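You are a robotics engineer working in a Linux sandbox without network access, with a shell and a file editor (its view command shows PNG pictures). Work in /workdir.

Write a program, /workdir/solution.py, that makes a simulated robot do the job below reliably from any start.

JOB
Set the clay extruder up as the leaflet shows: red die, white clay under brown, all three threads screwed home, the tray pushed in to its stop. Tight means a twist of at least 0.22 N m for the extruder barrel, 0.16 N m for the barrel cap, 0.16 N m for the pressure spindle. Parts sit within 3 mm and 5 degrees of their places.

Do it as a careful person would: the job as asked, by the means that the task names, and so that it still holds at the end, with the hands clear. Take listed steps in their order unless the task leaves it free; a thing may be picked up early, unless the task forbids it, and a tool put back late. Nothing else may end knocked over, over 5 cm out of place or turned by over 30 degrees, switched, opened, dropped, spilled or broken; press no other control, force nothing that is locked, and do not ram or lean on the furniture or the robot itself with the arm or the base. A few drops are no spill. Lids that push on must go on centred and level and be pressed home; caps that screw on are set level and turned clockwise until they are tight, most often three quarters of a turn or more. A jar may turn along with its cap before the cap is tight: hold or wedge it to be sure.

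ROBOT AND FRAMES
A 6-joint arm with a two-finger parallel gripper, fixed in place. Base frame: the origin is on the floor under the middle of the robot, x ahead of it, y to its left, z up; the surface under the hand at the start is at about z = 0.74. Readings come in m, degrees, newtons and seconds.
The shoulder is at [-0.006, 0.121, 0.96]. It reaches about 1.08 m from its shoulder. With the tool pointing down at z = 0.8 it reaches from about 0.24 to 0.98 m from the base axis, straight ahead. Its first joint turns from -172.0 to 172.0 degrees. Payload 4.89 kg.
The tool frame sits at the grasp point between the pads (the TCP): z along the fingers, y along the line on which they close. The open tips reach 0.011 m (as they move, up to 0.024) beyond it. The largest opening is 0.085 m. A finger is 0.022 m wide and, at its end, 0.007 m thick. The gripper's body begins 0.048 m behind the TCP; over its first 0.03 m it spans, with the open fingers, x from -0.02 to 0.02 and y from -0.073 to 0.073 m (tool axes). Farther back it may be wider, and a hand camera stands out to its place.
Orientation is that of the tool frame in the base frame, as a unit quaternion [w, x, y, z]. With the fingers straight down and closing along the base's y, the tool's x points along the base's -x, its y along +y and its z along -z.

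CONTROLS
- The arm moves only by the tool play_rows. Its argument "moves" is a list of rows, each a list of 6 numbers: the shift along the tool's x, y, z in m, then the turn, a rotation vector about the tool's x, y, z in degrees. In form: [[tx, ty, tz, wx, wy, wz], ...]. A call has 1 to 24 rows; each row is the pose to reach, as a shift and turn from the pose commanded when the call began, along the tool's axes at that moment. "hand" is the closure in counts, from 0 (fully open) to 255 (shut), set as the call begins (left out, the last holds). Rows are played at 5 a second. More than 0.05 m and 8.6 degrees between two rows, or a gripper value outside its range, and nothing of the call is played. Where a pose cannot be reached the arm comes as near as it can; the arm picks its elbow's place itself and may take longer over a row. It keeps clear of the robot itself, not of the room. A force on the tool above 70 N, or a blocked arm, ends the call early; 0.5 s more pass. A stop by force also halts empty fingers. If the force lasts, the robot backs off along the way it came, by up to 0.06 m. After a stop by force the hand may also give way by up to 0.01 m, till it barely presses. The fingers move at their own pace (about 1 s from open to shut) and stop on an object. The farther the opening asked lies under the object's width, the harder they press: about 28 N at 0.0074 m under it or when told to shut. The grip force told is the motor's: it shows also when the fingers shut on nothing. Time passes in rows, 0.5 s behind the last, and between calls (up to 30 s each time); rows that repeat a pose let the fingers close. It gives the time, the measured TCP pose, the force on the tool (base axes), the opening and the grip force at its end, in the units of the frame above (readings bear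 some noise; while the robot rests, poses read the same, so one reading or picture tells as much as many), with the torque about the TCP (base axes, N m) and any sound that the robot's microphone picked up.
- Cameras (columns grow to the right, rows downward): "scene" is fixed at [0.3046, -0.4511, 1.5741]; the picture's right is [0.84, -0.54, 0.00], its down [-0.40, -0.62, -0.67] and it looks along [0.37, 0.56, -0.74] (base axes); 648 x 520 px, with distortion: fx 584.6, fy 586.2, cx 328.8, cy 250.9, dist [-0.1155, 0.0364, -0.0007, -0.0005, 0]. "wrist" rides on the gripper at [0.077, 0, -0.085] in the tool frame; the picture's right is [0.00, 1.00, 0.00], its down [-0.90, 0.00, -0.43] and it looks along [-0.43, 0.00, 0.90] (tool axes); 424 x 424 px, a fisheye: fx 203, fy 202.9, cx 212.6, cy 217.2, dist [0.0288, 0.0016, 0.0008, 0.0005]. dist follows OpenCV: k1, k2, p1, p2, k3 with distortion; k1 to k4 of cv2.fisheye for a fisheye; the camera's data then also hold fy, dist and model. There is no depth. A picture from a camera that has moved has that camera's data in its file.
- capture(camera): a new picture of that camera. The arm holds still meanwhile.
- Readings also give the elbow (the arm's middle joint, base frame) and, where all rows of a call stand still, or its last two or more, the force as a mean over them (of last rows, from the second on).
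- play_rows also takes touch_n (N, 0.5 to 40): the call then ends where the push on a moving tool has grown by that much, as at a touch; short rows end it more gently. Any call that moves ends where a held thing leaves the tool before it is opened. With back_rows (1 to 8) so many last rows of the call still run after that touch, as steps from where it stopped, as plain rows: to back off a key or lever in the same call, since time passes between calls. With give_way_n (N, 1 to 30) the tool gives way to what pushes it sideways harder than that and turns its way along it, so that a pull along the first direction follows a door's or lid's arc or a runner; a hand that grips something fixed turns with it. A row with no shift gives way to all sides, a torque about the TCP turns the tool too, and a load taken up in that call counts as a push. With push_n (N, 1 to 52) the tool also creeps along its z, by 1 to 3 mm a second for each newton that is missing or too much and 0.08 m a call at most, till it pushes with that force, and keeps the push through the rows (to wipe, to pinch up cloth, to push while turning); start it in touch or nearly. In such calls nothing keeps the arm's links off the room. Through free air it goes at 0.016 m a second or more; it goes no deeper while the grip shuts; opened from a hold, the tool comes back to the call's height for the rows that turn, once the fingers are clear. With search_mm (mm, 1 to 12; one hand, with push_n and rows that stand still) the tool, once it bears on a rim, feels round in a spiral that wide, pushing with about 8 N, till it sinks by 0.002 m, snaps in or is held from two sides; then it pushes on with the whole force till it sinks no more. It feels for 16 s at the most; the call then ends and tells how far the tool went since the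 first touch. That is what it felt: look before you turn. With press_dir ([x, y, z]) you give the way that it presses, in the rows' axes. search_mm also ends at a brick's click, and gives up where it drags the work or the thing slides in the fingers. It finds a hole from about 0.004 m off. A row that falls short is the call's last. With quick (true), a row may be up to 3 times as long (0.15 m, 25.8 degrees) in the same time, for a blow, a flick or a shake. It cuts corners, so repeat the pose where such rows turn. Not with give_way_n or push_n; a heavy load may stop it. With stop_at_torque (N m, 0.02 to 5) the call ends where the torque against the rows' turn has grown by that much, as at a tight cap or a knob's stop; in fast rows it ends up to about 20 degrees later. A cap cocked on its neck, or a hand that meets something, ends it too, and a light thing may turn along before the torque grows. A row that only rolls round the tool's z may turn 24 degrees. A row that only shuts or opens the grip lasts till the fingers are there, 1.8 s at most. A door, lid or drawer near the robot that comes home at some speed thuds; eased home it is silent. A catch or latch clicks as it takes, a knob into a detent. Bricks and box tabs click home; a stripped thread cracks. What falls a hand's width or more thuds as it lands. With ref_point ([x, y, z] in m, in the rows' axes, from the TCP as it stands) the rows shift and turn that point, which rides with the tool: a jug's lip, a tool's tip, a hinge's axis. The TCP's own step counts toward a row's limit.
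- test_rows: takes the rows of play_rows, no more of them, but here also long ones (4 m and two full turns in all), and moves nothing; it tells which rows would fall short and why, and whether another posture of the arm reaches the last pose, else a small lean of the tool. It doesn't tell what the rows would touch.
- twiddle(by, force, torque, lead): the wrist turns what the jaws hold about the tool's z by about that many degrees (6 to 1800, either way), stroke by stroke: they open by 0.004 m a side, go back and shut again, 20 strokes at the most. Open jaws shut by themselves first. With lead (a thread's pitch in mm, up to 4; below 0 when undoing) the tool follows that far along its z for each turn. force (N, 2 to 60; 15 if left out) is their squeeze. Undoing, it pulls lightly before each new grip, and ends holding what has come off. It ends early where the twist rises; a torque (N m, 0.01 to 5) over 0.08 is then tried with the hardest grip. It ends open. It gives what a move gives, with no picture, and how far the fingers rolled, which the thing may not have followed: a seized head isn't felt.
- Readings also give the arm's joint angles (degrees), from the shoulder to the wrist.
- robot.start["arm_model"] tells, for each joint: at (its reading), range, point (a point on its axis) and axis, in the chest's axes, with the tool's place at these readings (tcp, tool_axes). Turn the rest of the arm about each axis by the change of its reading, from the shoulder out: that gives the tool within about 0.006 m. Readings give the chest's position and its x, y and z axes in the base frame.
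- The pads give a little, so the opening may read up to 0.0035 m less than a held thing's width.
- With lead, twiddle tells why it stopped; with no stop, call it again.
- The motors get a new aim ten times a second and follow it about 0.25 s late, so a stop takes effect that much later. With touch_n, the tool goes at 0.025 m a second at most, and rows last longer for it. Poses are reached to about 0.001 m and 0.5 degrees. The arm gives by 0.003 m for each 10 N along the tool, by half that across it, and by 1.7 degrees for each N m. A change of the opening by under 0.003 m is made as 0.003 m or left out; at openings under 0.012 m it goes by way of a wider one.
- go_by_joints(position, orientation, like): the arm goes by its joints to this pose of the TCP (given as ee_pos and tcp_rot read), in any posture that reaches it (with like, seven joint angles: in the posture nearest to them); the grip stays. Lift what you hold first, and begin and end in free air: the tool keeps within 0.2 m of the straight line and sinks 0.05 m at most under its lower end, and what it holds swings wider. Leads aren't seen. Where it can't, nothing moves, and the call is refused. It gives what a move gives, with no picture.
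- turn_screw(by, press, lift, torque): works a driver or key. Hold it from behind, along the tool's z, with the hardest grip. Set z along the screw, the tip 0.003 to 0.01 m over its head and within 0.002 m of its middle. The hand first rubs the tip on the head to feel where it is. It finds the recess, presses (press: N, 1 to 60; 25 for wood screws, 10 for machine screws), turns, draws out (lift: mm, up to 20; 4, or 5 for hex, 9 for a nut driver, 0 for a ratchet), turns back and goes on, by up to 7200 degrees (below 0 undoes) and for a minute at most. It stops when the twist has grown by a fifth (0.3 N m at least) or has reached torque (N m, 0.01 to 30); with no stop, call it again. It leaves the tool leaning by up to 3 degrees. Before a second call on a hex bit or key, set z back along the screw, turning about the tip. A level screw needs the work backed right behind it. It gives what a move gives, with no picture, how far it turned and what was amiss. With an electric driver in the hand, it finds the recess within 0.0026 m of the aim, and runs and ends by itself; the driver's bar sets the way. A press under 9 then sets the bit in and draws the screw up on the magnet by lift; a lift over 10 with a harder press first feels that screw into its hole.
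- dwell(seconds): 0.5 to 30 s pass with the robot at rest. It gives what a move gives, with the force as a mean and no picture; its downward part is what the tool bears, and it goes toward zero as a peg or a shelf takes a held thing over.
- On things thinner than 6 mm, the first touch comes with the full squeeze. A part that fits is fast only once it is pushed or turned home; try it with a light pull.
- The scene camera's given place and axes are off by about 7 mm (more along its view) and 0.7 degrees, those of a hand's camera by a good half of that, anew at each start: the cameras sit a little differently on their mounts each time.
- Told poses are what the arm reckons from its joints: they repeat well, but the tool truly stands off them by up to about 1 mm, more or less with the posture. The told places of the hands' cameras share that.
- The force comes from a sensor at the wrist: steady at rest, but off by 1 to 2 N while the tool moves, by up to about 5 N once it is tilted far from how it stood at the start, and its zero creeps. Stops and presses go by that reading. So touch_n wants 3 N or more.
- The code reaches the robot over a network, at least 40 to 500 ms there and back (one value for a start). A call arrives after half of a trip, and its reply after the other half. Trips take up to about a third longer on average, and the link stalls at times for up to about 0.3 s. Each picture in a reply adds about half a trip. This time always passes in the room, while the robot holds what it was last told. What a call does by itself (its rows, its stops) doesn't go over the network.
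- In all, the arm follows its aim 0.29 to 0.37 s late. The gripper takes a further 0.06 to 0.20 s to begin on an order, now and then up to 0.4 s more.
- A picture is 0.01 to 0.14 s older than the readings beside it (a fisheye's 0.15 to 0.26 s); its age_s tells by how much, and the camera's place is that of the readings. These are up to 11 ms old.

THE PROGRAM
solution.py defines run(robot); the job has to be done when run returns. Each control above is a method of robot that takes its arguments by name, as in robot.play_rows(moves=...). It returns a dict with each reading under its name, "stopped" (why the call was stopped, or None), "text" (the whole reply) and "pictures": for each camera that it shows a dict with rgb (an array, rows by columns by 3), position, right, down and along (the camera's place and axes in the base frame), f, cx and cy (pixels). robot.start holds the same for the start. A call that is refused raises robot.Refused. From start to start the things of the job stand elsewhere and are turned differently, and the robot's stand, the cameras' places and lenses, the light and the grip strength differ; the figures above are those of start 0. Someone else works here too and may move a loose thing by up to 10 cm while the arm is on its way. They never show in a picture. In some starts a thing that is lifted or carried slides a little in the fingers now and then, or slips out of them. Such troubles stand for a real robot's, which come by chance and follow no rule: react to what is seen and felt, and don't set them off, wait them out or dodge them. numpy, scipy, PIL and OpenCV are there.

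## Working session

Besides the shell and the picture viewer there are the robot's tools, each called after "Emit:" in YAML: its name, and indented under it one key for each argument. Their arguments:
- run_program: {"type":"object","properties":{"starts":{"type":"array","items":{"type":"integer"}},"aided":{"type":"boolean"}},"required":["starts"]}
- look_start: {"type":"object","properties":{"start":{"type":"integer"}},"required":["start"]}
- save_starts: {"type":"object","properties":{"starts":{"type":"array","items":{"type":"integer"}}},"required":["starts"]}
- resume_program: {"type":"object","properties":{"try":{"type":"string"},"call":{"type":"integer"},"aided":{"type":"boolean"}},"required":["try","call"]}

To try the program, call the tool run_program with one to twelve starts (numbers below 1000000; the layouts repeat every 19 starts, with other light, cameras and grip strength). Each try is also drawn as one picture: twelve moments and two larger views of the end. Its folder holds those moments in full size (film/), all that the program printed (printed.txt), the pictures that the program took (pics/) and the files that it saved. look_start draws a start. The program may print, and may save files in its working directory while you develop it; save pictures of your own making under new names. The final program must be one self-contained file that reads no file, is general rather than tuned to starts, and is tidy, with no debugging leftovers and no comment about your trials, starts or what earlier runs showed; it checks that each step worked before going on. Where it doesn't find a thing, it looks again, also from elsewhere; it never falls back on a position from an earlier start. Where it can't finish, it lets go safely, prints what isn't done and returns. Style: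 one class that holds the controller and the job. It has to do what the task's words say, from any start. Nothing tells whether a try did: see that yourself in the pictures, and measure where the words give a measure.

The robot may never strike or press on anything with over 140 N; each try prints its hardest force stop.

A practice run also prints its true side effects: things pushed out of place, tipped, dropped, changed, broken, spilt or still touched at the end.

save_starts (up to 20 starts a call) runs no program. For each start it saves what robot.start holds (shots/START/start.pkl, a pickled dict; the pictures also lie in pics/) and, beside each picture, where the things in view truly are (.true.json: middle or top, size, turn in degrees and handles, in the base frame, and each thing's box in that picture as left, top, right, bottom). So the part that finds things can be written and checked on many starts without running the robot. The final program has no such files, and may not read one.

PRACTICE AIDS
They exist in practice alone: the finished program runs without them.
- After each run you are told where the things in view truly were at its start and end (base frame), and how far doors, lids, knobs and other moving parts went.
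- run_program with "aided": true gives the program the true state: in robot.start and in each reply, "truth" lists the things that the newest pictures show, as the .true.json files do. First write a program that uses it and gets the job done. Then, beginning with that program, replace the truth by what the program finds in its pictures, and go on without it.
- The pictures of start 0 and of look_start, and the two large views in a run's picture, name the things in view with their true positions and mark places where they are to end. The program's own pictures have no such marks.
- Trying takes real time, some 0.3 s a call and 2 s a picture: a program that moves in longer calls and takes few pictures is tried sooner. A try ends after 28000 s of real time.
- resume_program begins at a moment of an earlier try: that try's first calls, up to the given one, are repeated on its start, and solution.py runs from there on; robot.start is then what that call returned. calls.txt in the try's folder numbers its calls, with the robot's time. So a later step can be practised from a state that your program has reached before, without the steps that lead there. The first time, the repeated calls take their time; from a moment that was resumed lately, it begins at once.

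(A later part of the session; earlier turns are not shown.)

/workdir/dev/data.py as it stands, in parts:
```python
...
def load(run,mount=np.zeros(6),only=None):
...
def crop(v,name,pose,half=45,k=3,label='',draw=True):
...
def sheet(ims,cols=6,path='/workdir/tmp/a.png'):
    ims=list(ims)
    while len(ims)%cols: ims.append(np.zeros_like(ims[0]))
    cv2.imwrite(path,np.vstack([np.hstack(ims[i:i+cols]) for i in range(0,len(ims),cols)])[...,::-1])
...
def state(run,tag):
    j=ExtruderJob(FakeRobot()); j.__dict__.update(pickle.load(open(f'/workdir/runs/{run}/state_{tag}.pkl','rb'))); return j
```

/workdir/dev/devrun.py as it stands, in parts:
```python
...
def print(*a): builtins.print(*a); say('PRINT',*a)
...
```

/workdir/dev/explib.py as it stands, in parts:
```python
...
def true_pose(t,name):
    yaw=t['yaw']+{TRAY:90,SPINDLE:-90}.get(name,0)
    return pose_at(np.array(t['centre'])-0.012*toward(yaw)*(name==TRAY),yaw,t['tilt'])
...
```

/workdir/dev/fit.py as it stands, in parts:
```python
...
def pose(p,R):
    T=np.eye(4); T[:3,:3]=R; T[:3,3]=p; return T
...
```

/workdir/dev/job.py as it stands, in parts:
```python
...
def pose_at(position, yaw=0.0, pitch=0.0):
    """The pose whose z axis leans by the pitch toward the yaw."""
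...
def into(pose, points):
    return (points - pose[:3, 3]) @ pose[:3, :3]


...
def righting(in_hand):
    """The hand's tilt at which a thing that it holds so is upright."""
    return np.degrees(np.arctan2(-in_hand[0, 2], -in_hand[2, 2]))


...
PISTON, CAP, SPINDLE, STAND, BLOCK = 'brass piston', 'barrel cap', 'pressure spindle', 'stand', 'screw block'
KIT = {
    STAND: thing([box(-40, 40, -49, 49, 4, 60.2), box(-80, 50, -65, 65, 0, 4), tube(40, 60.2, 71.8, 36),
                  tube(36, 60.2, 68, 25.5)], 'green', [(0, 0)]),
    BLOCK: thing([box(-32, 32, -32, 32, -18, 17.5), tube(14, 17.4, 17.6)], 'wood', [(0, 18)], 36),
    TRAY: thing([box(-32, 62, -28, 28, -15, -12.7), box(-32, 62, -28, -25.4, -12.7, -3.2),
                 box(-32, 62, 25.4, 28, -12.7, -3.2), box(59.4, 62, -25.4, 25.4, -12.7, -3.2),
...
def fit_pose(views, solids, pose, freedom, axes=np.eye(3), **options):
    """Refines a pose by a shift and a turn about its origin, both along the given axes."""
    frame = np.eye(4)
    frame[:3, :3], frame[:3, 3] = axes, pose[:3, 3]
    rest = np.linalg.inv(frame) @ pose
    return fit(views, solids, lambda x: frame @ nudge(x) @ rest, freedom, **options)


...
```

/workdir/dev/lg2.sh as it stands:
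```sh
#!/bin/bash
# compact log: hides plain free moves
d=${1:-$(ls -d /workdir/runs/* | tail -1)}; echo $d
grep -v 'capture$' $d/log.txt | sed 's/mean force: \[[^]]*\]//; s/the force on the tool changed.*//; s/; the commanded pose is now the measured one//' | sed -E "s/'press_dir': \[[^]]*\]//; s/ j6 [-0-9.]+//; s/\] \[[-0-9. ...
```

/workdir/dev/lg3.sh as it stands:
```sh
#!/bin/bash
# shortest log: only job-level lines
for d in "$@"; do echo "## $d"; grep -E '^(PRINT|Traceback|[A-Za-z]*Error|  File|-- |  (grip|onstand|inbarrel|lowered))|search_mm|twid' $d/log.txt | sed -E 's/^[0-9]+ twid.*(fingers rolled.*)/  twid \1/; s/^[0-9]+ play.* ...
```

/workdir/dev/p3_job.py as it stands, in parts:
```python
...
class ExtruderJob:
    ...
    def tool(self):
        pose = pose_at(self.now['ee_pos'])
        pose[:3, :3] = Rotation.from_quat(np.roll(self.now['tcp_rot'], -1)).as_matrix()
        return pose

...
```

Emit:
run_program:
  starts: [0,2,3,6]
  aided: true

```text
start 0: the program ran to its end; ended at 767 s after 255 calls; force stops 0; side effects: none; picture: runs/019_start0/film.png
truly, at the start (base frame, m): star die middle [0.632, 0.142, 0.762], turned -84.0 degrees; white clay roll middle [0.775, 0.05, 0.754], turned 10.0 degrees; brown clay roll middle [0.818, 0.125, 0.754], turned 77.0 degrees; brass piston middle [0.844, -0.252, 0.748], turned 148.0 degrees; catch tray middle [0.637, 0.318, 0.755], turned -160.0 degrees; extruder barrel middle [0.849, 0.313, 0.762], turned -156.0 degrees; barrel cap middle [0.613, -0.156, 0.75], turned 177.0 degrees; pressure spindle middle [0.694, -0.11, 0.761], turned 1.0 degrees; roof beam middle [0.632, 0.427, 0.759], turned 0.0 degrees; square die middle [0.568, 0.135, 0.762], turned -84.0 degrees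; roof beam middle [0.632, 0.465, 0.759], turned 0.0 degrees
truly, at the end (base frame, m): catch tray middle [0.654, 0.025, 0.76], turned -90.0 degrees; extruder barrel middle [0.665, 0.025, 0.853], turned 176.0 degrees; barrel cap middle [0.665, 0.025, 0.901], turned -52.0 degrees; pressure spindle middle [0.665, 0.025, 0.927], turned 118.0 degrees; square die middle [0.568, 0.135, 0.762], turned -84.0 degrees; die board middle [0.632, 0.142, 0.749], turned -84.0 degrees; coil die middle [0.695, 0.149, 0.762], turned -84.0 degrees; screw block middle [0.81, -0.145, 0.758], turned -90.0 degrees; extruder leaflet middle [0.984, 0.025, 0.873], turned -90.0 degrees; ribbed drying board middle [0.632, 0.465, 0.747], turned -90.0 degrees
Trouble with the brown clay: the fingers did not close on the brown clay
The extruder is set up. True

start 2: the program ran to its end; ended at 719 s after 239 calls; force stops 0; side effects: none; picture: runs/019_start2/film.png
truly, at the start (base frame, m): star die middle [0.787, 0.106, 0.762], turned -88.0 degrees; white clay roll middle [0.796, -0.11, 0.754], turned -137.0 degrees; brown clay roll middle [0.517, -0.091, 0.754], turned -82.0 degrees; brass piston middle [0.815, 0.028, 0.748], turned 39.0 degrees; catch tray middle [0.599, 0.167, 0.755], turned -74.0 degrees; extruder barrel middle [0.946, 0.236, 0.762], turned 94.0 degrees; barrel cap middle [0.881, -0.005, 0.75], turned 9.0 degrees; pressure spindle middle [0.561, 0.019, 0.761], turned 166.0 degrees; roof beam middle [0.682, 0.415, 0.759], turned 0.0 degrees; roof beam middle [0.682, 0.453, 0.759], turned 0.0 degrees; roof beam middle [0.682, 0.377, 0.759], turned 0.0 degrees; ribbed drying board middle [0.682, 0.415, 0.747], turned -90.0 degrees
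truly, at the end (base frame, m): catch tray middle [0.704, -0.025, 0.76], turned -90.0 degrees; extruder barrel middle [0.715, -0.025, 0.853], turned -78.0 degrees; barrel cap middle [0.715, -0.025, 0.901], turned 105.0 degrees; pressure spindle middle [0.715, -0.025, 0.927], turned -63.0 degrees; square die middle [0.723, 0.104, 0.762], turned -88.0 degrees; die board middle [0.787, 0.106, 0.749], turned -88.0 degrees; coil die middle [0.851, 0.108, 0.762], turned -88.0 degrees; screw block middle [0.86, -0.195, 0.758], turned -90.0 degrees; extruder leaflet middle [1.029, -0.081, 0.873], turned -92.0 degrees; ribbed drying board middle [0.682, 0.415, 0.747], turned -90.0 degrees
The extruder is set up. True

start 3: the program ran to its end; ended at 884 s after 285 calls; force stops 0; side effects: none; picture: runs/019_start3/film.png
truly, at the start (base frame, m): star die middle [0.778, 0.186, 0.762], turned -100.0 degrees; white clay roll middle [0.809, 0.087, 0.754], turned -47.0 degrees; brown clay roll middle [0.704, -0.165, 0.754], turned -170.0 degrees; brass piston middle [0.674, -0.214, 0.748], turned -137.0 degrees; catch tray middle [0.552, 0.15, 0.755], turned 63.0 degrees; extruder barrel middle [0.816, 0.002, 0.762], turned -147.0 degrees; barrel cap middle [0.555, -0.037, 0.75], turned -14.0 degrees; pressure spindle middle [0.775, -0.335, 0.761], turned 87.0 degrees; square die middle [0.716, 0.198, 0.762], turned -100.0 degrees; die board middle [0.778, 0.186, 0.749], turned -100.0 degrees; roof beam middle [0.682, 0.377, 0.759], turned 0.0 degrees; coil die middle [0.841, 0.175, 0.762], turned -100.0 degrees; roof beam middle [0.682, 0.415, 0.759], turned 0.0 degrees
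truly, at the end (base frame, m): catch tray middle [0.704, -0.025, 0.76], turned -90.0 degrees; extruder barrel middle [0.715, -0.025, 0.853], turned 106.0 degrees; barrel cap middle [0.715, -0.025, 0.901], turned 100.0 degrees; pressure spindle middle [0.715, -0.025, 0.927], turned -121.0 degrees; square die middle [0.716, 0.198, 0.762], turned -100.0 degrees; die board middle [0.778, 0.186, 0.749], turned -100.0 degrees; coil die middle [0.841, 0.175, 0.762], turned -100.0 degrees; screw block middle [0.853, -0.192, 0.758], turned -91.0 degrees; extruder leaflet middle [1.022, -0.101, 0.873], turned -86.0 degrees; roof beam middle [0.682, 0.377, 0.759], turned 0.0 degrees; roof beam middle [0.682, 0.415, 0.759], turned 0.0 degrees; ribbed drying board middle [0.682, 0.415, 0.747], turned -90.0 degrees
Trouble with the pressure spindle: the pressure spindle does not go in
Trouble with the pressure spindle: the pressure spindle does not go in
Trouble with the pressure spindle: the pressure spindle does not go in
The extruder is set up. True

start 6: the program ran to its end; ended at 347 s after 135 calls; force stops 0; side effects: none; picture: runs/019_start6/film.png
truly, at the start (base frame, m): star die middle [0.732, 0.235, 0.762], turned -95.0 degrees; white clay roll middle [0.607, -0.148, 0.754], turned -105.0 degrees; brown clay roll middle [0.499, 0.055, 0.754], turned -125.0 degrees; brass piston middle [0.723, -0.014, 0.748], turned 45.0 degrees; catch tray middle [0.558, 0.313, 0.755], turned 115.0 degrees; extruder barrel middle [0.828, 0.396, 0.762], turned 156.0 degrees; barrel cap middle [0.8, 0.097, 0.75], turned 175.0 degrees; pressure spindle middle [0.583, 0.118, 0.766], turned 133.0 degrees; square die middle [0.668, 0.241, 0.762],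 turned -95.0 degrees; roof beam middle [0.632, 0.477, 0.759], turned 0.0 degrees; roof beam middle [0.632, 0.515, 0.759], turned 0.0 degrees; die board middle [0.732, 0.235, 0.749], turned -95.0 degrees; ribbed drying board middle [0.632, 0.515, 0.747], turned -90.0 degrees; roof beam middle [0.632, 0.553, 0.759], turned 0.0 degrees; coil die middle [0.796, 0.229, 0.762], turned -95.0 degrees; flat roof middle [0.755, 0.515, 0.75], turned -90.0 degrees
truly, at the end (base frame, m): star die middle [0.732, 0.235, 0.762], turned -95.0 degrees; white clay roll middle [0.607, -0.148, 0.754], turned -105.0 degrees; brown clay roll middle [0.499, 0.055, 0.754], turned -125.0 degrees; brass piston middle [0.723, -0.014, 0.748], turned 45.0 degrees; extruder barrel middle [0.828, 0.396, 0.762], turned 156.0 degrees; barrel cap middle [0.8, 0.097, 0.75], turned 175.0 degrees; pressure spindle middle [0.583, 0.118, 0.766], turned 133.0 degrees; screw block middle [0.81, -0.095, 0.758], turned -90.0 degrees; extruder leaflet middle [0.984, 0.114, 0.873], turned -88.0 degrees; coil die middle [0.796, 0.229, 0.762], turned -95.0 degrees; die board middle [0.732, 0.235, 0.749], turned -95.0 degrees; square die middle [0.668, 0.241, 0.762], turned -95.0 degrees
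Trouble with the catch tray: no room to take the pressure spindle
Trouble with the catch tray: no room to take the pressure spindle
Trouble with the catch tray: no room to take the pressure spindle
Trouble with the catch tray: no room to take the pressure spindle
Trouble with the catch tray: no room to take the pressure spindle
Trouble with the catch tray: no room to take the pressure spindle
Not done: catch tray, red die, extruder barrel, white clay, brown clay, brass piston, barrel cap, pressure spindle
```

```bash
cd /workdir; dev/lg3.sh runs/019_start0 runs/019_start3; grep find runs/019_start6/log.txt | head -9
```

```text
## runs/019_start0
-- survey 0 stand [0.6654 0.0267 0.7398] 0.02 mount [ 0.0017 -0.0007 -0.005  -0.1916  0.1913  0.5222] support 0.79
-- take catch tray
  grip catch tray {'yaw': 109.519, 'tilt': 0.0, 'opening': 0.078, 'ready': 1.0, 'cost': 0.818}
-- take red die
  grip red die {'yaw': 15.0, 'tilt': 0.0, 'opening': 0.056, 'ready': 1.0, 'cost': 0.021}
  lowered red die off [ 0.2 -0.2  2.3]
  onstand red die True [-0.2  0.5 72.6] 0.76 err [ 0.1  1.2 -0.5] ang 0
-- take extruder barrel
  grip extruder barrel {'yaw': 22.53, 'tilt': 45.0, 'opening': 0.058, 'ready': 0.0, 'cost': 13.159}
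-- set down extruder barrel
-- take extruder barrel
  grip extruder barrel {'yaw': 14.877, 'tilt': 0.0, 'opening': 0.058, 'ready': 1.0, 'cost': 0.043}
  grip extruder barrel {'yaw': 15.0, 'tilt': 0.0, 'opening': 0.058, 'ready': 1.0, 'cost': 0.042}
  lowered extruder barrel off [-0.1 -0.6  1.5]
  twid fingers rolled: 815.0 strokes: 7 TIGHT
-- take white clay
  grip white clay {'yaw': -15.0, 'tilt': 0.0, 'opening': 0.047, 'ready': 1.0, 'cost': 0.188}
  lowered white clay off [-0.4  0.2 -0.1]
  inbarrel white clay True [-2.22  0.04  0.02]
-- take brown clay
  grip brown clay {'yaw': 15.0, 'tilt': 0.0, 'opening': 0.047, 'ready': 1.0, 'cost': 0.061}
PRINT Trouble with the brown clay: the fingers did not close on the brown clay
-- survey 0.0 stand [0.6654 0.0267 0.7398] 0.02 mount [ 0.0017 -0.0007 -0.005  -0.1916  0.1913  0.5222] support 0.35
-- take brown clay
  grip brown clay {'yaw': -15.0, 'tilt': 0.0, 'opening': 0.047, 'ready': 1.0, 'cost': 0.187}
  lowered brown clay off [-0.4  0.3 -0.6]
  inbarrel brown clay True [-1.66  0.6   0.32]
-- take brass piston
  grip brass piston {'yaw': -15.0, 'tilt': 0.0, 'opening': 0.049, 'ready': 1.0, 'cost': 0.015}
  lowered brass piston off [-0.1 -0.5 -0.3]
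  inbarrel brass piston True [-0.26  0.3   1.  ]
-- take barrel cap
  grip barrel cap {'yaw': -15.0, 'tilt': 0.0, 'opening': 0.069, 'ready': 1.0, 'cost': 0.009}
  lowered barrel cap off [-0.1 -0.8  0.3]
  twid fingers rolled: 789.0 strokes: 7 TIGHT
-- take pressure spindle
  grip pressure spindle {'yaw': -89.065, 'tilt': -45.0, 'opening': 0.065, 'ready': 0.0, 'cost': 13.302}
-- set down pressure spindle
  lowered pressure spindle off [ 0.1 -0.7  0.5]
-- take pressure spindle
  grip pressure spindle {'yaw': -15.539, 'tilt': 0.0, 'opening': 0.065, 'ready': 1.0, 'cost': 0.055}
  grip pressure spindle {'yaw': -15.31, 'tilt': 0.0, 'opening': 0.065, 'ready': 1.0, 'cost': 0.052}
  grip pressure spindle {'yaw': -15.295, 'tilt': 0.0, 'opening': 0.065, 'ready': 1.0, 'cost': 0.052}
  lowered pressure spindle off [-0.2 -0.6 -1.2]
  twid fingers rolled: 920.0 strokes: 6
  twid fingers rolled: 900.0 strokes: 6
  twid fingers rolled: 82.0 strokes: 3 TIGHT
  onstand catch tray True [-22.9   0.2  20.1] 0.7 err [ 0.5  1.9 -0.1] ang 0
PRINT The extruder is set up. True
## runs/019_start3
-- survey 0 stand [ 0.7153 -0.0246  0.7396] 0.1 mount [ 0.0009 -0.0053 -0.0054  0.1502 -0.0677  0.2258] support 0.77
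-- take catch tray
  grip catch tray {'yaw': -26.686, 'tilt': 0.0, 'opening': 0.078, 'ready': 1.0, 'cost': 0.412}
-- take red die
  grip red die {'yaw': 15.0, 'tilt': 0.0, 'opening': 0.056, 'ready': 1.0, 'cost': 0.015}
  lowered red die off [ 0.4 -0.1  1.3]
  onstand red die True [ 0.   0.2 72.8] 0.74 err [ 0.3  0.6 -0.6] ang 0
-- take extruder barrel
  grip extruder barrel {'yaw': 31.713, 'tilt': 0.0, 'opening': 0.058, 'ready': 0.0, 'cost': 16.316}
-- set down extruder barrel
-- take extruder barrel
  grip extruder barrel {'yaw': 30.14, 'tilt': 45.0, 'opening': 0.058, 'ready': 0.0, 'cost': 12.677}
-- set down extruder barrel
-- take extruder barrel
  grip extruder barrel {'yaw': 15.152, 'tilt': 0.0, 'opening': 0.058, 'ready': 1.0, 'cost': 0.038}
  lowered extruder barrel off [-0.2 -0.7  1.4]
  twid fingers rolled: 836.0 strokes: 7 TIGHT
-- take white clay
  grip white clay {'yaw': 0.0, 'tilt': 0.0, 'opening': 0.047, 'ready': 1.0, 'cost': 0.062}
  lowered white clay off [ 0.   0.3 -0.3]
  inbarrel white clay True [-1.9   0.08  0.06]
-- take brown clay
  grip brown clay {'yaw': -15.0, 'tilt': 0.0, 'opening': 0.047, 'ready': 1.0, 'cost': 0.019}
  lowered brown clay off [ 0.5 -0.  -2.6]
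  inbarrel brown clay True [-1.32  0.59  0.43]
-- take brass piston
  grip brass piston {'yaw': -15.0, 'tilt': 0.0, 'opening': 0.049, 'ready': 1.0, 'cost': 0.025}
  lowered brass piston off [ 0.5 -0.   2.6]
  inbarrel brass piston True [-0.22  0.3   1.11]
-- take barrel cap
  grip barrel cap {'yaw': 0.0, 'tilt': 0.0, 'opening': 0.069, 'ready': 1.0, 'cost': 0.038}
  lowered barrel cap off [-0.5 -0.  -0.8]
  twid fingers rolled: 810.0 strokes: 7 TIGHT
-- take pressure spindle
  grip pressure spindle {'yaw': -0.708, 'tilt': 0.0, 'opening': 0.065, 'ready': 0.0, 'cost': 16.226}
-- set down pressure spindle
-- take pressure spindle
  grip pressure spindle {'yaw': -0.092, 'tilt': -30.0, 'opening': 0.065, 'ready': 0.0, 'cost': 14.142}
-- set down pressure spindle
  search the tool went since the first touch: [-0.0002, 0.0001, -0.0003]
PRINT Trouble with the pressure spindle: the pressure spindle does not go in
-- set down pressure spindle
  search the tool went since the first touch: [0.0011, 0.0044, -0.0169] stopped in row 4: it sank and bears again, or is held from two sides
PRINT Trouble with the pressure spindle: the pressure spindle does not go in
-- set down pressure spindle
  search the tool went since the first touch: [-0.0027, 0.0031, -0.005] stopped in row 4: it sank and bears again, or is held from two sides
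PRINT Trouble with the pressure spindle: the pressure spindle does not go in
-- set down pressure spindle
  search the tool went since the first touch: [-0.0001, 0.0041, -0.0087] stopped in row 4: it sank and bears again, or is held from two sides
  lowered pressure spindle off [-1.6  3.9  3.6]
-- survey 0.12 stand [ 0.7153 -0.0246  0.7396] 0.1 mount [ 0.0009 -0.0053 -0.0054  0.1502 -0.0677  0.2258] support 0.52
-- take pressure spindle
  grip pressure spindle {'yaw': -29.681, 'tilt': 0.0, 'opening': 0.065, 'ready': 1.0, 'cost': 0.171}
  lowered pressure spindle off [-0.5 -0.1 -1.5]
  twid fingers rolled: 920.0 strokes: 6
  twid fingers rolled: 900.0 strokes: 6
  twid fingers rolled: 78.0 strokes: 3 TIGHT
  onstand catch tray True [-22.8   0.9  19.4] 0.55 err [ 0.5  1.2 -1. ] ang 0
PRINT The extruder is set up. True
  find screw block True [0.61, 0.61] [ 145.5 -170.5   18. ] -89 0 err [ 1.8  1.1 -0.4] ang 0
  find catch tray True [0.5, 0.5] [-94.5 243.7  18.5] -154 0 err [-0.2  0.4  3. ] ang 0
  find red die True [0.66, 0.28] [ 66.7 160.4  22.5] 0 0 err [-1.6  1.3  0.1] ang 0
  find white clay True [0.42, 0.28] [ -59.2 -221.4   14.5] 0 0 err [0.5 1.6 0.1] ang 0
  find brown clay True [0.61, 0.29] [-166.8  -19.3   14.5] 0 0 err [-0.7 -0.1  0.1] ang 0
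  find brass piston True [0.68, 0.37] [ 57.4 -89.2   8.5] 0 0 err [0.1 0.7 0.1] ang 0
  find barrel cap True [0.6, 0.6] [135.4  22.   10. ] 0 0 err [ 0.2  1.5 -0.4] ang 0
  find pressure spindle True [0.0, 0.0, 0.0, 0.37, 0.37] [-80.9  45.   23.2] 43 86 err [ 0.7  1.8 -3.3] ang 4
  find extruder barrel True [0.63, 0.45] [162.9 320.8  24.6] -205 96 err [-2.6  1.5  2.1] ang 2
```

View /workdir/runs/019_start3/film.png

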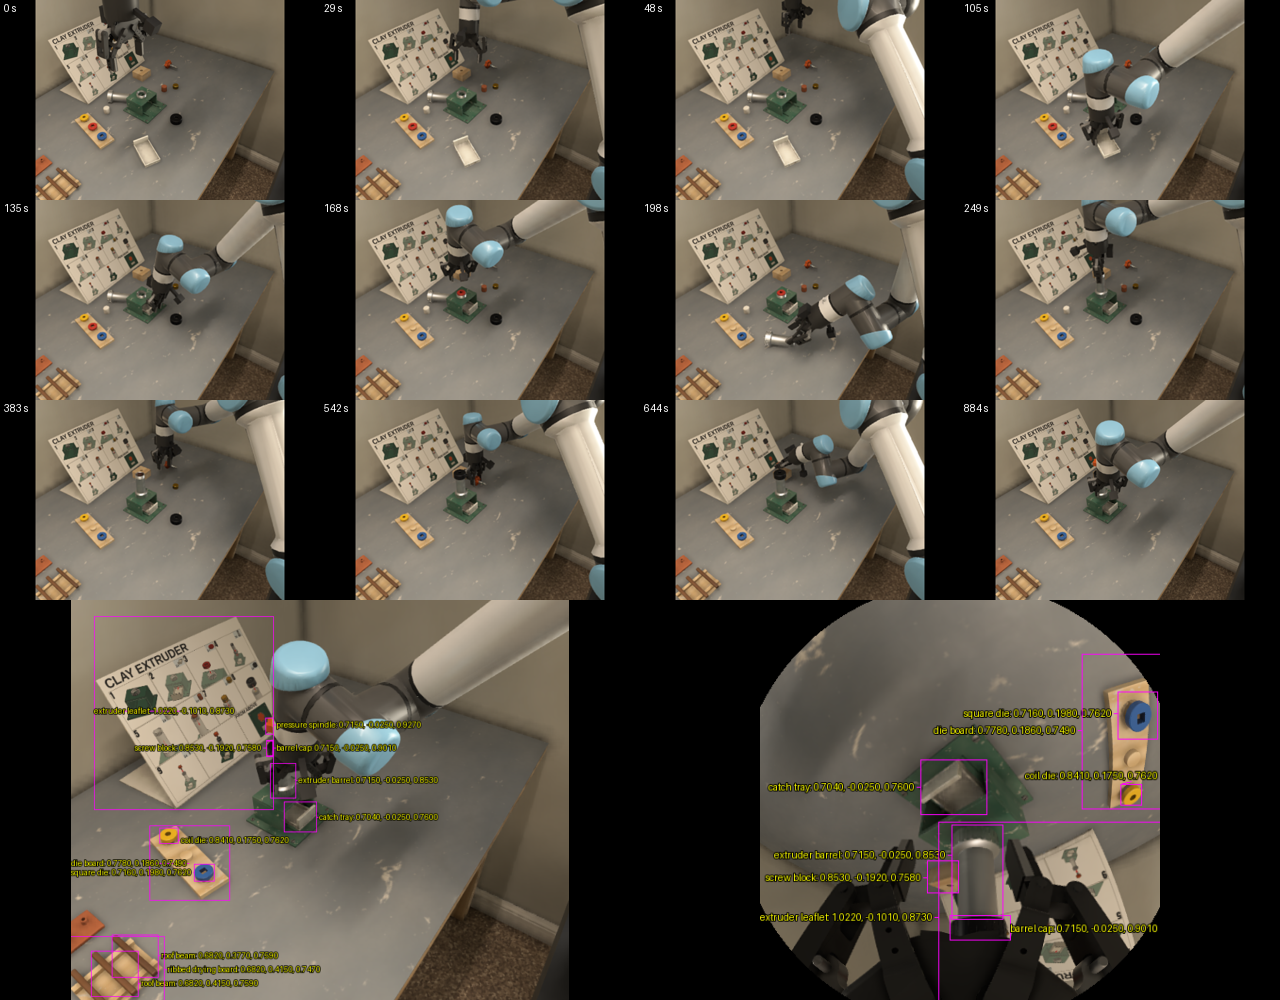

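```bash
cd /workdir && dev/lg2.sh runs/019_start0 | sed -n '/-- take brown/,/PRINT/p' | head -12; echo; dev/lg2.sh runs/019_start3 | sed -n '/===== pressure/,/-- survey/p' | cut -c1-230; echo; dev/lg2.sh runs/019_start0 | sed -n '/===== pressure/,$p' | grep -E "find|load|grip"
```

```text
-- take brown clay
  grip brown clay {'yaw': 15.0, 'tilt': 0.0, 'opening': 0.047, 'ready': 1.0, 'cost': 0.061}
  find brown clay True [0.43, 0.42, 0.31] [154.3  99.9  11.2] 0 0 err [33.6 46.7 -3. ] ang 0
134 play 3 {'touch_n': 6} t 329.8 [0.8199, 0.1265, 0.7709] F [-0.1, -0.1, 0.3] w 0.0467 0.0
PRINT Trouble with the brown clay: the fingers did not close on the brown clay
-- take brown clay
  grip brown clay {'yaw': -15.0, 'tilt': 0.0, 'opening': 0.047, 'ready': 1.0, 'cost': 0.187}
  find brown clay True [0.96] [98.4 21.9 14.5] 0 0 err [0.7 1.7 0.3] ang 0
157 play 3 {'touch_n': 6} t 380.0 [0.764, 0.0486, 0.7742] F [-0.1, -0.1, 0.5] w 0.0473 0.0
158 play 2 {'hand': 225} t 381.6 [0.7641, 0.0486, 0.7744] F [0.0, 0.1, 0.7] w 0.0252 27.7 
  load brown clay [0.  0.  0.9] 0.0 0.57 at [ -0.    0.3 198.4] err [ 0.3  1.  -0.7] ang 0
163 play 2 {'touch_n': 4} t 388.4 [0.6653, 0.0269, 0.9267] F [0.1, 0.3, 0.8] w 0.0252 27.4 stopped in row 2: 

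===== pressure spindle
-- take pressure spindle
  find screw block True [0.9] [ 144.4 -170.3   18. ] 0 0 err [ 0.   0.4 -0.4] ang 0
  grip pressure spindle {'yaw': -0.708, 'tilt': 0.0, 'opening': 0.065, 'ready': 0.0, 'cost': 16.226}
  find pressure spindle True [0.38, 0.0, 0.0, 0.0, 0.0, 0.0, 0.0, 0.42, 0.36] [  60.4 -310.4   20.3] -2 88 err [ 1.2  0.1 -1.1] ang 3
198 play 3 {'touch_n': 6} t 533.9 [0.8016, -0.336, 0.7711] F [0.1, -0.2, -0.9] w 0.0655 0.1
199 play 2 {'hand': 171} t 535.7 [0.8016, -0.336, 0.7712] F [-0.3, -0.3, -0.5] w 0.0452 23.3 
-- set down pressure spindle
202 play 3 {'touch_n': 4} t 541.6 [0.7618, -0.184, 0.7715] F [0.9, -0.5, 0.6] w 0.0452 22.8 stopped in row 2: 
-- take pressure spindle
  find screw block True [0.91] [ 144.4 -170.3   18. ] 0 0 err [ 0.   0.3 -0.4] ang 0
  grip pressure spindle {'yaw': -0.092, 'tilt': -30.0, 'opening': 0.065, 'ready': 0.0, 'cost': 14.142}
  find pressure spindle True [0.48, 0.0, 0.0, 0.0, 0.0, 0.0, 0.0, 0.48, 0.34] [  19.8 -159.2   21.3] 0 89 err [ 0.4  0.2 -0.1] ang 1
215 play 3 {'touch_n': 6} t 561.6 [0.7658, -0.1842, 0.7692] F [1.7, 0.0, -0.3] w 0.0651 0.1
216 play 2 {'hand': 171} t 563.4 [0.7659, -0.1841, 0.7693] F [1.7, 0.1, 0.1] w 0.0452 23.2 
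-- set down pressure spindle
  load pressure spindle [-0.4  0.   5.4] -5.8 0.65 at [ 148.8 -170.3   90. ] err [6.4 0.3 2.7] ang 9
221 play 2 {'touch_n': 4} t 572.4 [0.8503, -0.1944, 0.8462] F [-0.3, -0.1, 0.5] w 0.0452 22.3 stopped in row 1: 
222 play 4 {'push_n': 8, 'search_mm': 4, } t 589.8 [0.85, -0.1943, 0.8458] F [-1.4, 0.2, 5.5] w 0.0452 22.6  the tool went since the first touch: [-0.0002, 0.0001, -0.0003]
  load pressure spindle [ 0.5  0.  -1.7] -0.3 0.66 at [ 142.4 -170.2   72.6] err [6.  0.4 2.3] ang 11
PRINT Trouble with the pressure spindle: the pressure spindle does not go in
-- set down pressure spindle
  load pressure spindle [ 0.1  0.  -0.7] -0.1 0.62 at [ 143.7 -169.5   92.1] err [6.4 0.2 2.7] ang 10
228 play 2 {'touch_n': 4} t 595.5 [0.8527, -0.1946, 0.846] F [-0.8, -0.1, 1.3] w 0.0452 22.2 stopped in row 1: 
229 play 4 {'push_n': 8, 'search_mm': 4, } t 610.1 [0.8536, -0.1903, 0.8288] F [-0.4, 0.4, 1.9] w 0.0452 23.0  the tool went since the first touch: [0.0011, 0.0044, -0.0169] stopped in row 4: it sank and bears again, or is held fr
  load pressure spindle [ 0.1  0.  -1.4] 1.4 0.47 at [ 144.  -166.    56.6] err [6.6 0.6 2.3] ang 13
PRINT Trouble with the pressure spindle: the pressure spindle does not go in
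-- set down pressure spindle
  load pressure spindle [0.1 0.  0.1] -0.3 0.52 at [ 144.6 -170.2   91.6] err [6.2 0.4 2.3] ang 13
235 play 2 {'touch_n': 4} t 616.4 [0.8539, -0.1942, 0.829] F [-0.5, -0.4, -1.8] w 0.0452 22.8 stopped in row 1: 
236 play 4 {'push_n': 8, 'search_mm': 4, } t 626.9 [0.8509, -0.1913, 0.8232] F [-0.1, 0.3, 0.9] w 0.0452 22.8  the tool went since the first touch: [-0.0027, 0.0031, -0.005] stopped in row 4: it sank and bears again, or is held fr
  load pressure spindle [ 0.6  0.  -0.2] -1.5 0.5 at [ 141.6 -166.9   50.7] err [4.2 0.7 2.3] ang 11
PRINT Trouble with the pressure spindle: the pressure spindle does not go in
-- set down pressure spindle
  load pressure spindle [-1.   0.   1.1] -0.0 0.65 at [ 145.6 -170.4   91.9] err [6.2 0.3 2.5] ang 12
242 play 2 {'touch_n': 4} t 633.2 [0.8538, -0.1945, 0.8284] F [-0.9, 0.2, -1.4] w 0.0452 22.2 stopped in row 1: 
243 play 4 {'push_n': 8, 'search_mm': 4, } t 643.5 [0.8531, -0.1907, 0.8189] F [-0.9, 0.4, 0.8] w 0.0452 22.3  the tool went since the first touch: [-0.0001, 0.0041, -0.0087] stopped in row 4: it sank and bears again, or is held f
  load pressure spindle [ 1.7  0.  -1. ] 0.4 0.52 at [ 142.8 -166.4   45.6] err [3.4 0.3 2.2] ang 9
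  lowered pressure spindle off [-1.6  3.9  3.6]
-- survey 0.12 stand [ 0.7153 -0.0246  0.7396] 0.1 mount [ 0.0009 -0.0053 -0.0054  0.1502 -0.0677  0.2258] support 0.52
===== pressure spindle
-- take pressure spindle
  grip pressure spindle {'yaw': -29.681, 'tilt': 0.0, 'opening': 0.065, 'ready': 1.0, 'cost': 0.171}
  find pressure spindle True [0.8, 0.8, 0.8, 0.81, 0.81, 0.81, 0.0, 0.0, 0.0] [ 137.9 -166.4   42.4] 0 0 err [ 0.5  0.2 -0. ] ang 0
267 play 3 {'touch_n': 6} t 689.8 [0.8536, -0.1907, 0.819] F [0.0, -0.6, 0.1] w 0.0651 0.1
268 play 2 {'hand': 171} t 692.0 [0.8536, -0.1907, 0.8191] F [0.0, -0.5, 0.1] w 0.0429 23.2 
  load pressure spindle [0.  0.  0.4] 0.0 0.58 at [  0.2   0.2 225.9] err [-0.5  0.6 -0.4] ang 0
274 play 2 {'touch_n': 4} t 704.0 [0.7149, -0.0248, 0.9742] F [-0.3, -1.2, -0.4] w 0.0429 23.0 stopped in row 2: 
  lowered pressure spindle off [-0.5 -0.1 -1.5]
275 play 11 {'push_n': 6, 'stop_at_torque': 0.2} t 707.0 [0.7148, -0.025, 0.9733] F [-0.6, -0.5, 6.5] w 0.0429 23.3
276 play 11 {'push_n': 6, 'stop_at_torque': 0.2} t 710.1 [0.715, -0.0249, 0.9729] F [-0.3, -0.9, 3.8] w 0.0429 22.7
277 twid 0 {'by': 1800, 'force': 28, 'torque': 0.24, 'lead': 2.0} t 777.6 [0.7147, -0.025, 0.9698] F [0.8, -1.0, -1.0] w 0.064 0.0  fingers rolled: 920.0 strokes: 6
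278 twid 0 {'by': 1800, 'force': 28, 'torque': 0.24, 'lead': 2.0} t 846.7 [0.7148, -0.0251, 0.9664] F [-0.4, -0.7, -0.7] w 0.064 0.1  fingers rolled: 900.0 strokes: 6
279 twid 0 {'by': 1800, 'force': 28, 'torque': 0.24, 'lead': 2.0} t 873.0 [0.715, -0.0249, 0.9663] F [0.2, -0.6, -1.1] w 0.0644 0.1  fingers rolled: 78.0 strokes: 3 stopped: the twist at the wrist rose to the torque asked for
  onstand catch tray True [-22.8   0.9  19.4] 0.55 err [ 0.5  1.2 -1. ] ang 0
PRINT The extruder is set up. True

  find screw block True [0.9] [ 145.2 -170.1   18. ] 0 0 err [ 0.6  1.7 -0.2] ang 0
  grip pressure spindle {'yaw': -89.065, 'tilt': -45.0, 'opening': 0.065, 'ready': 0.0, 'cost': 13.302}
  find pressure spindle True [0.48, 0.0, 0.0, 0.0, 0.0, 0.0, 0.0, 0.48, 0.3] [  29.5 -135.5   20.9] -89 90 err [ 0.9  1.2 -0.3] ang 0
  load pressure spindle [ 0.1  0.  -1.3] 1.0 0.55 at [ 145.3 -169.3   92.4] err [0.7 1.5 0.2] ang 1
  grip pressure spindle {'yaw': -15.539, 'tilt': 0.0, 'opening': 0.065, 'ready': 1.0, 'cost': 0.055}
  find pressure spindle True [0.89, 0.89, 0.89, 0.89, 0.89, 0.88, 0.0, 0.0, 0.0] [ 145.3 -171.    40.2] 15 0 err [ 0.7  1.7 -2. ] ang 0
  grip pressure spindle {'yaw': -15.31, 'tilt': 0.0, 'opening': 0.065, 'ready': 1.0, 'cost': 0.052}
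  find pressure spindle True [0.85, 0.85, 0.84, 0.85, 0.85, 0.88, 0.0, 0.0, 0.0] [ 145.3 -171.    41.2] -45 0 err [ 0.7  1.7 -1. ] ang 0
  grip pressure spindle {'yaw': -15.295, 'tilt': 0.0, 'opening': 0.065, 'ready': 1.0, 'cost': 0.052}
  find pressure spindle True [0.88, 0.88, 0.88, 0.88, 0.88, 0.88, 0.0, 0.0, 0.0] [ 145.3 -171.1   41.4] -45 0 err [ 0.7  1.6 -0.8] ang 0
  load pressure spindle [ 0.   0.  -0.5] 0.0 0.49 at [ -0.7   0.6 226. ] err [-0.3  1.4 -0.2] ang 0
```

```bash
cd /workdir && export OMP_NUM_THREADS=1 && cat > dev/t23.py <<'EOF'
from data import *
run='019_start3'; j=state(run,'pressurespi')
ns=[int(l.split()[0]) for l in open(f'/workdir/runs/{run}/log.txt') if l.endswith('capture\n') and 210<int(l.split()[0])<232]
print(ns); ims=[]
for n in ns[:5]:
    V,T=load(run,j.mount,[n]); v=V[0]; P=true_pose(T['pressure spindle'],SPINDLE); print(n,T['pressure spindle']['centre'],T['pressure spindle']['yaw'],T['pressure spindle']['tilt'],mm(into(v.tool,P[:3,3])) if 0 else np.round(into(v.tool,P[:3,3])*1000,1), np.round(righting(np.linalg.inv(v.tool)@P),1))
    ims.append(crop(v,SPINDLE,P,90,2,str(n),False))
run='019_start6'; j=state(run,'catchtra'); V,T=load(run,j.mount); P=true_pose(T['pressure spindle'],SPINDLE); print(T['pressure spindle'])
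for v in sorted(V[:20],key=lambda v:np.linalg.norm(v.pose[:3,3]-P[:3,3]))[:3]: ims.append(crop(v,SPINDLE,P,90,2,str(v.n),False))
sheet(ims,4)
EOF
cd dev && python3 t23.py
```

```text
[211, 213, 219, 223, 226, 230]
211 [0.735, -0.184, 0.761] 90.0 90 [77.8  0.7 85. ] 90.0
213 [0.735, -0.184, 0.761] 90.0 90 [23.3 -0.  73.8] 60.1
219 [0.858, -0.195, 0.827] 90.0 3 [27.4 -0.3 23.7] 62.3
223 [0.852, -0.195, 0.81] 89.0 10 [27.7 -0.5 22.7] 63.9
226 [0.853, -0.194, 0.829] 89.0 10 [28.5 -0.2 22. ] 63.6
{'name': 'pressure spindle', 'centre': [0.583, 0.118, 0.766], 'size': [0.045, 0.043, 0.068], 'yaw': 133.0, 'tilt': 90, 'foot_top_z': [0.745, 0.788]}
```

View /workdir/tmp/a.png

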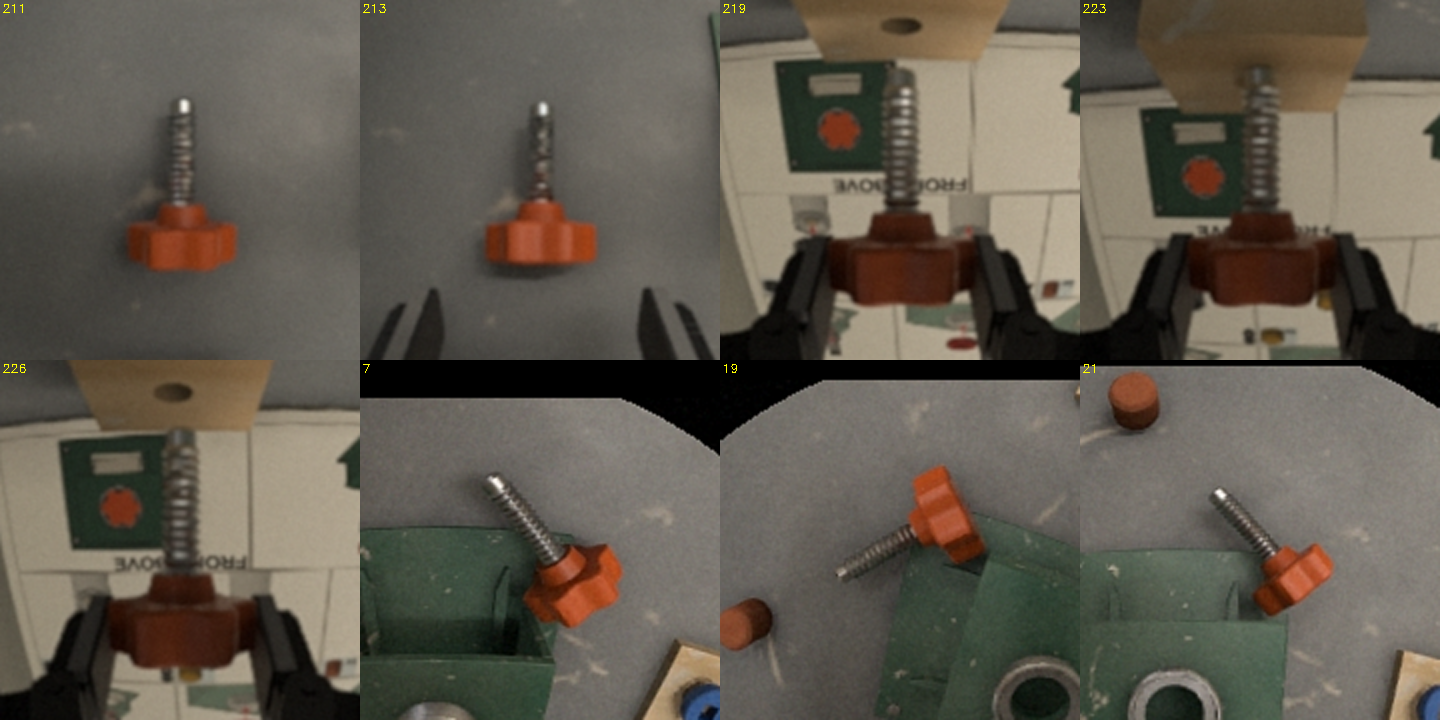

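```bash
cd /workdir && export OMP_NUM_THREADS=1 && cat > dev/t24.py <<'EOF'
from data import *
import re
ims=[]
for run in ('019_start3','019_start0','019_start2','018_start1'):
    j=state(run,'pressurespi'); L=open(f'/workdir/runs/{run}/log.txt').read().split('\n')
    ns=[int(L[i-1].split()[0]) for i,l in enumerate(L) if l.startswith('  load pressure')][:1]
    for n in ns:
        V,T=load(run,j.mount,[n]); v=V[0]; t=T['pressure spindle']; P=true_pose(t,SPINDLE); ih=np.linalg.inv(v.tool)@P
        r=righting(ih); ih=pose_at(ih[:3,3]*(1,0,1),0,180+r); P=v.tool@ih
        o=fit_pose([v],KIT[SPINDLE].solids,P,[.003,0,.003,0,5,0],v.tool[:3,:3])
        print(run,n,np.round(ih[:3,3]*1000,1),round(r,1),o.x*(1000,0,1000,0,1,0),round(o.support,2))
        ims.append(crop(v,SPINDLE,P,75,4,str(n),True))
sheet(ims,2)
EOF
cd dev && python3 t24.py
```

```text
019_start3 219 [27.4 -0.  23.7] 62.3 [ 1.126  0.    -1.169  0.    -1.778  0.   ] 0.57
019_start0 217 [17.2 -0.  27.9] 44.6 [ 1.032  0.    -1.306  0.     1.143  0.   ] 0.53
019_start2 49 [18.7  0.  26.7] 45.2 [ 0.452  0.     0.698  0.    -0.822  0.   ] 0.56
018_start1 264 [14.7 -0.  31.4] 33.6 [-0.494  0.    -0.546  0.     2.132  0.   ] 0.75
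```

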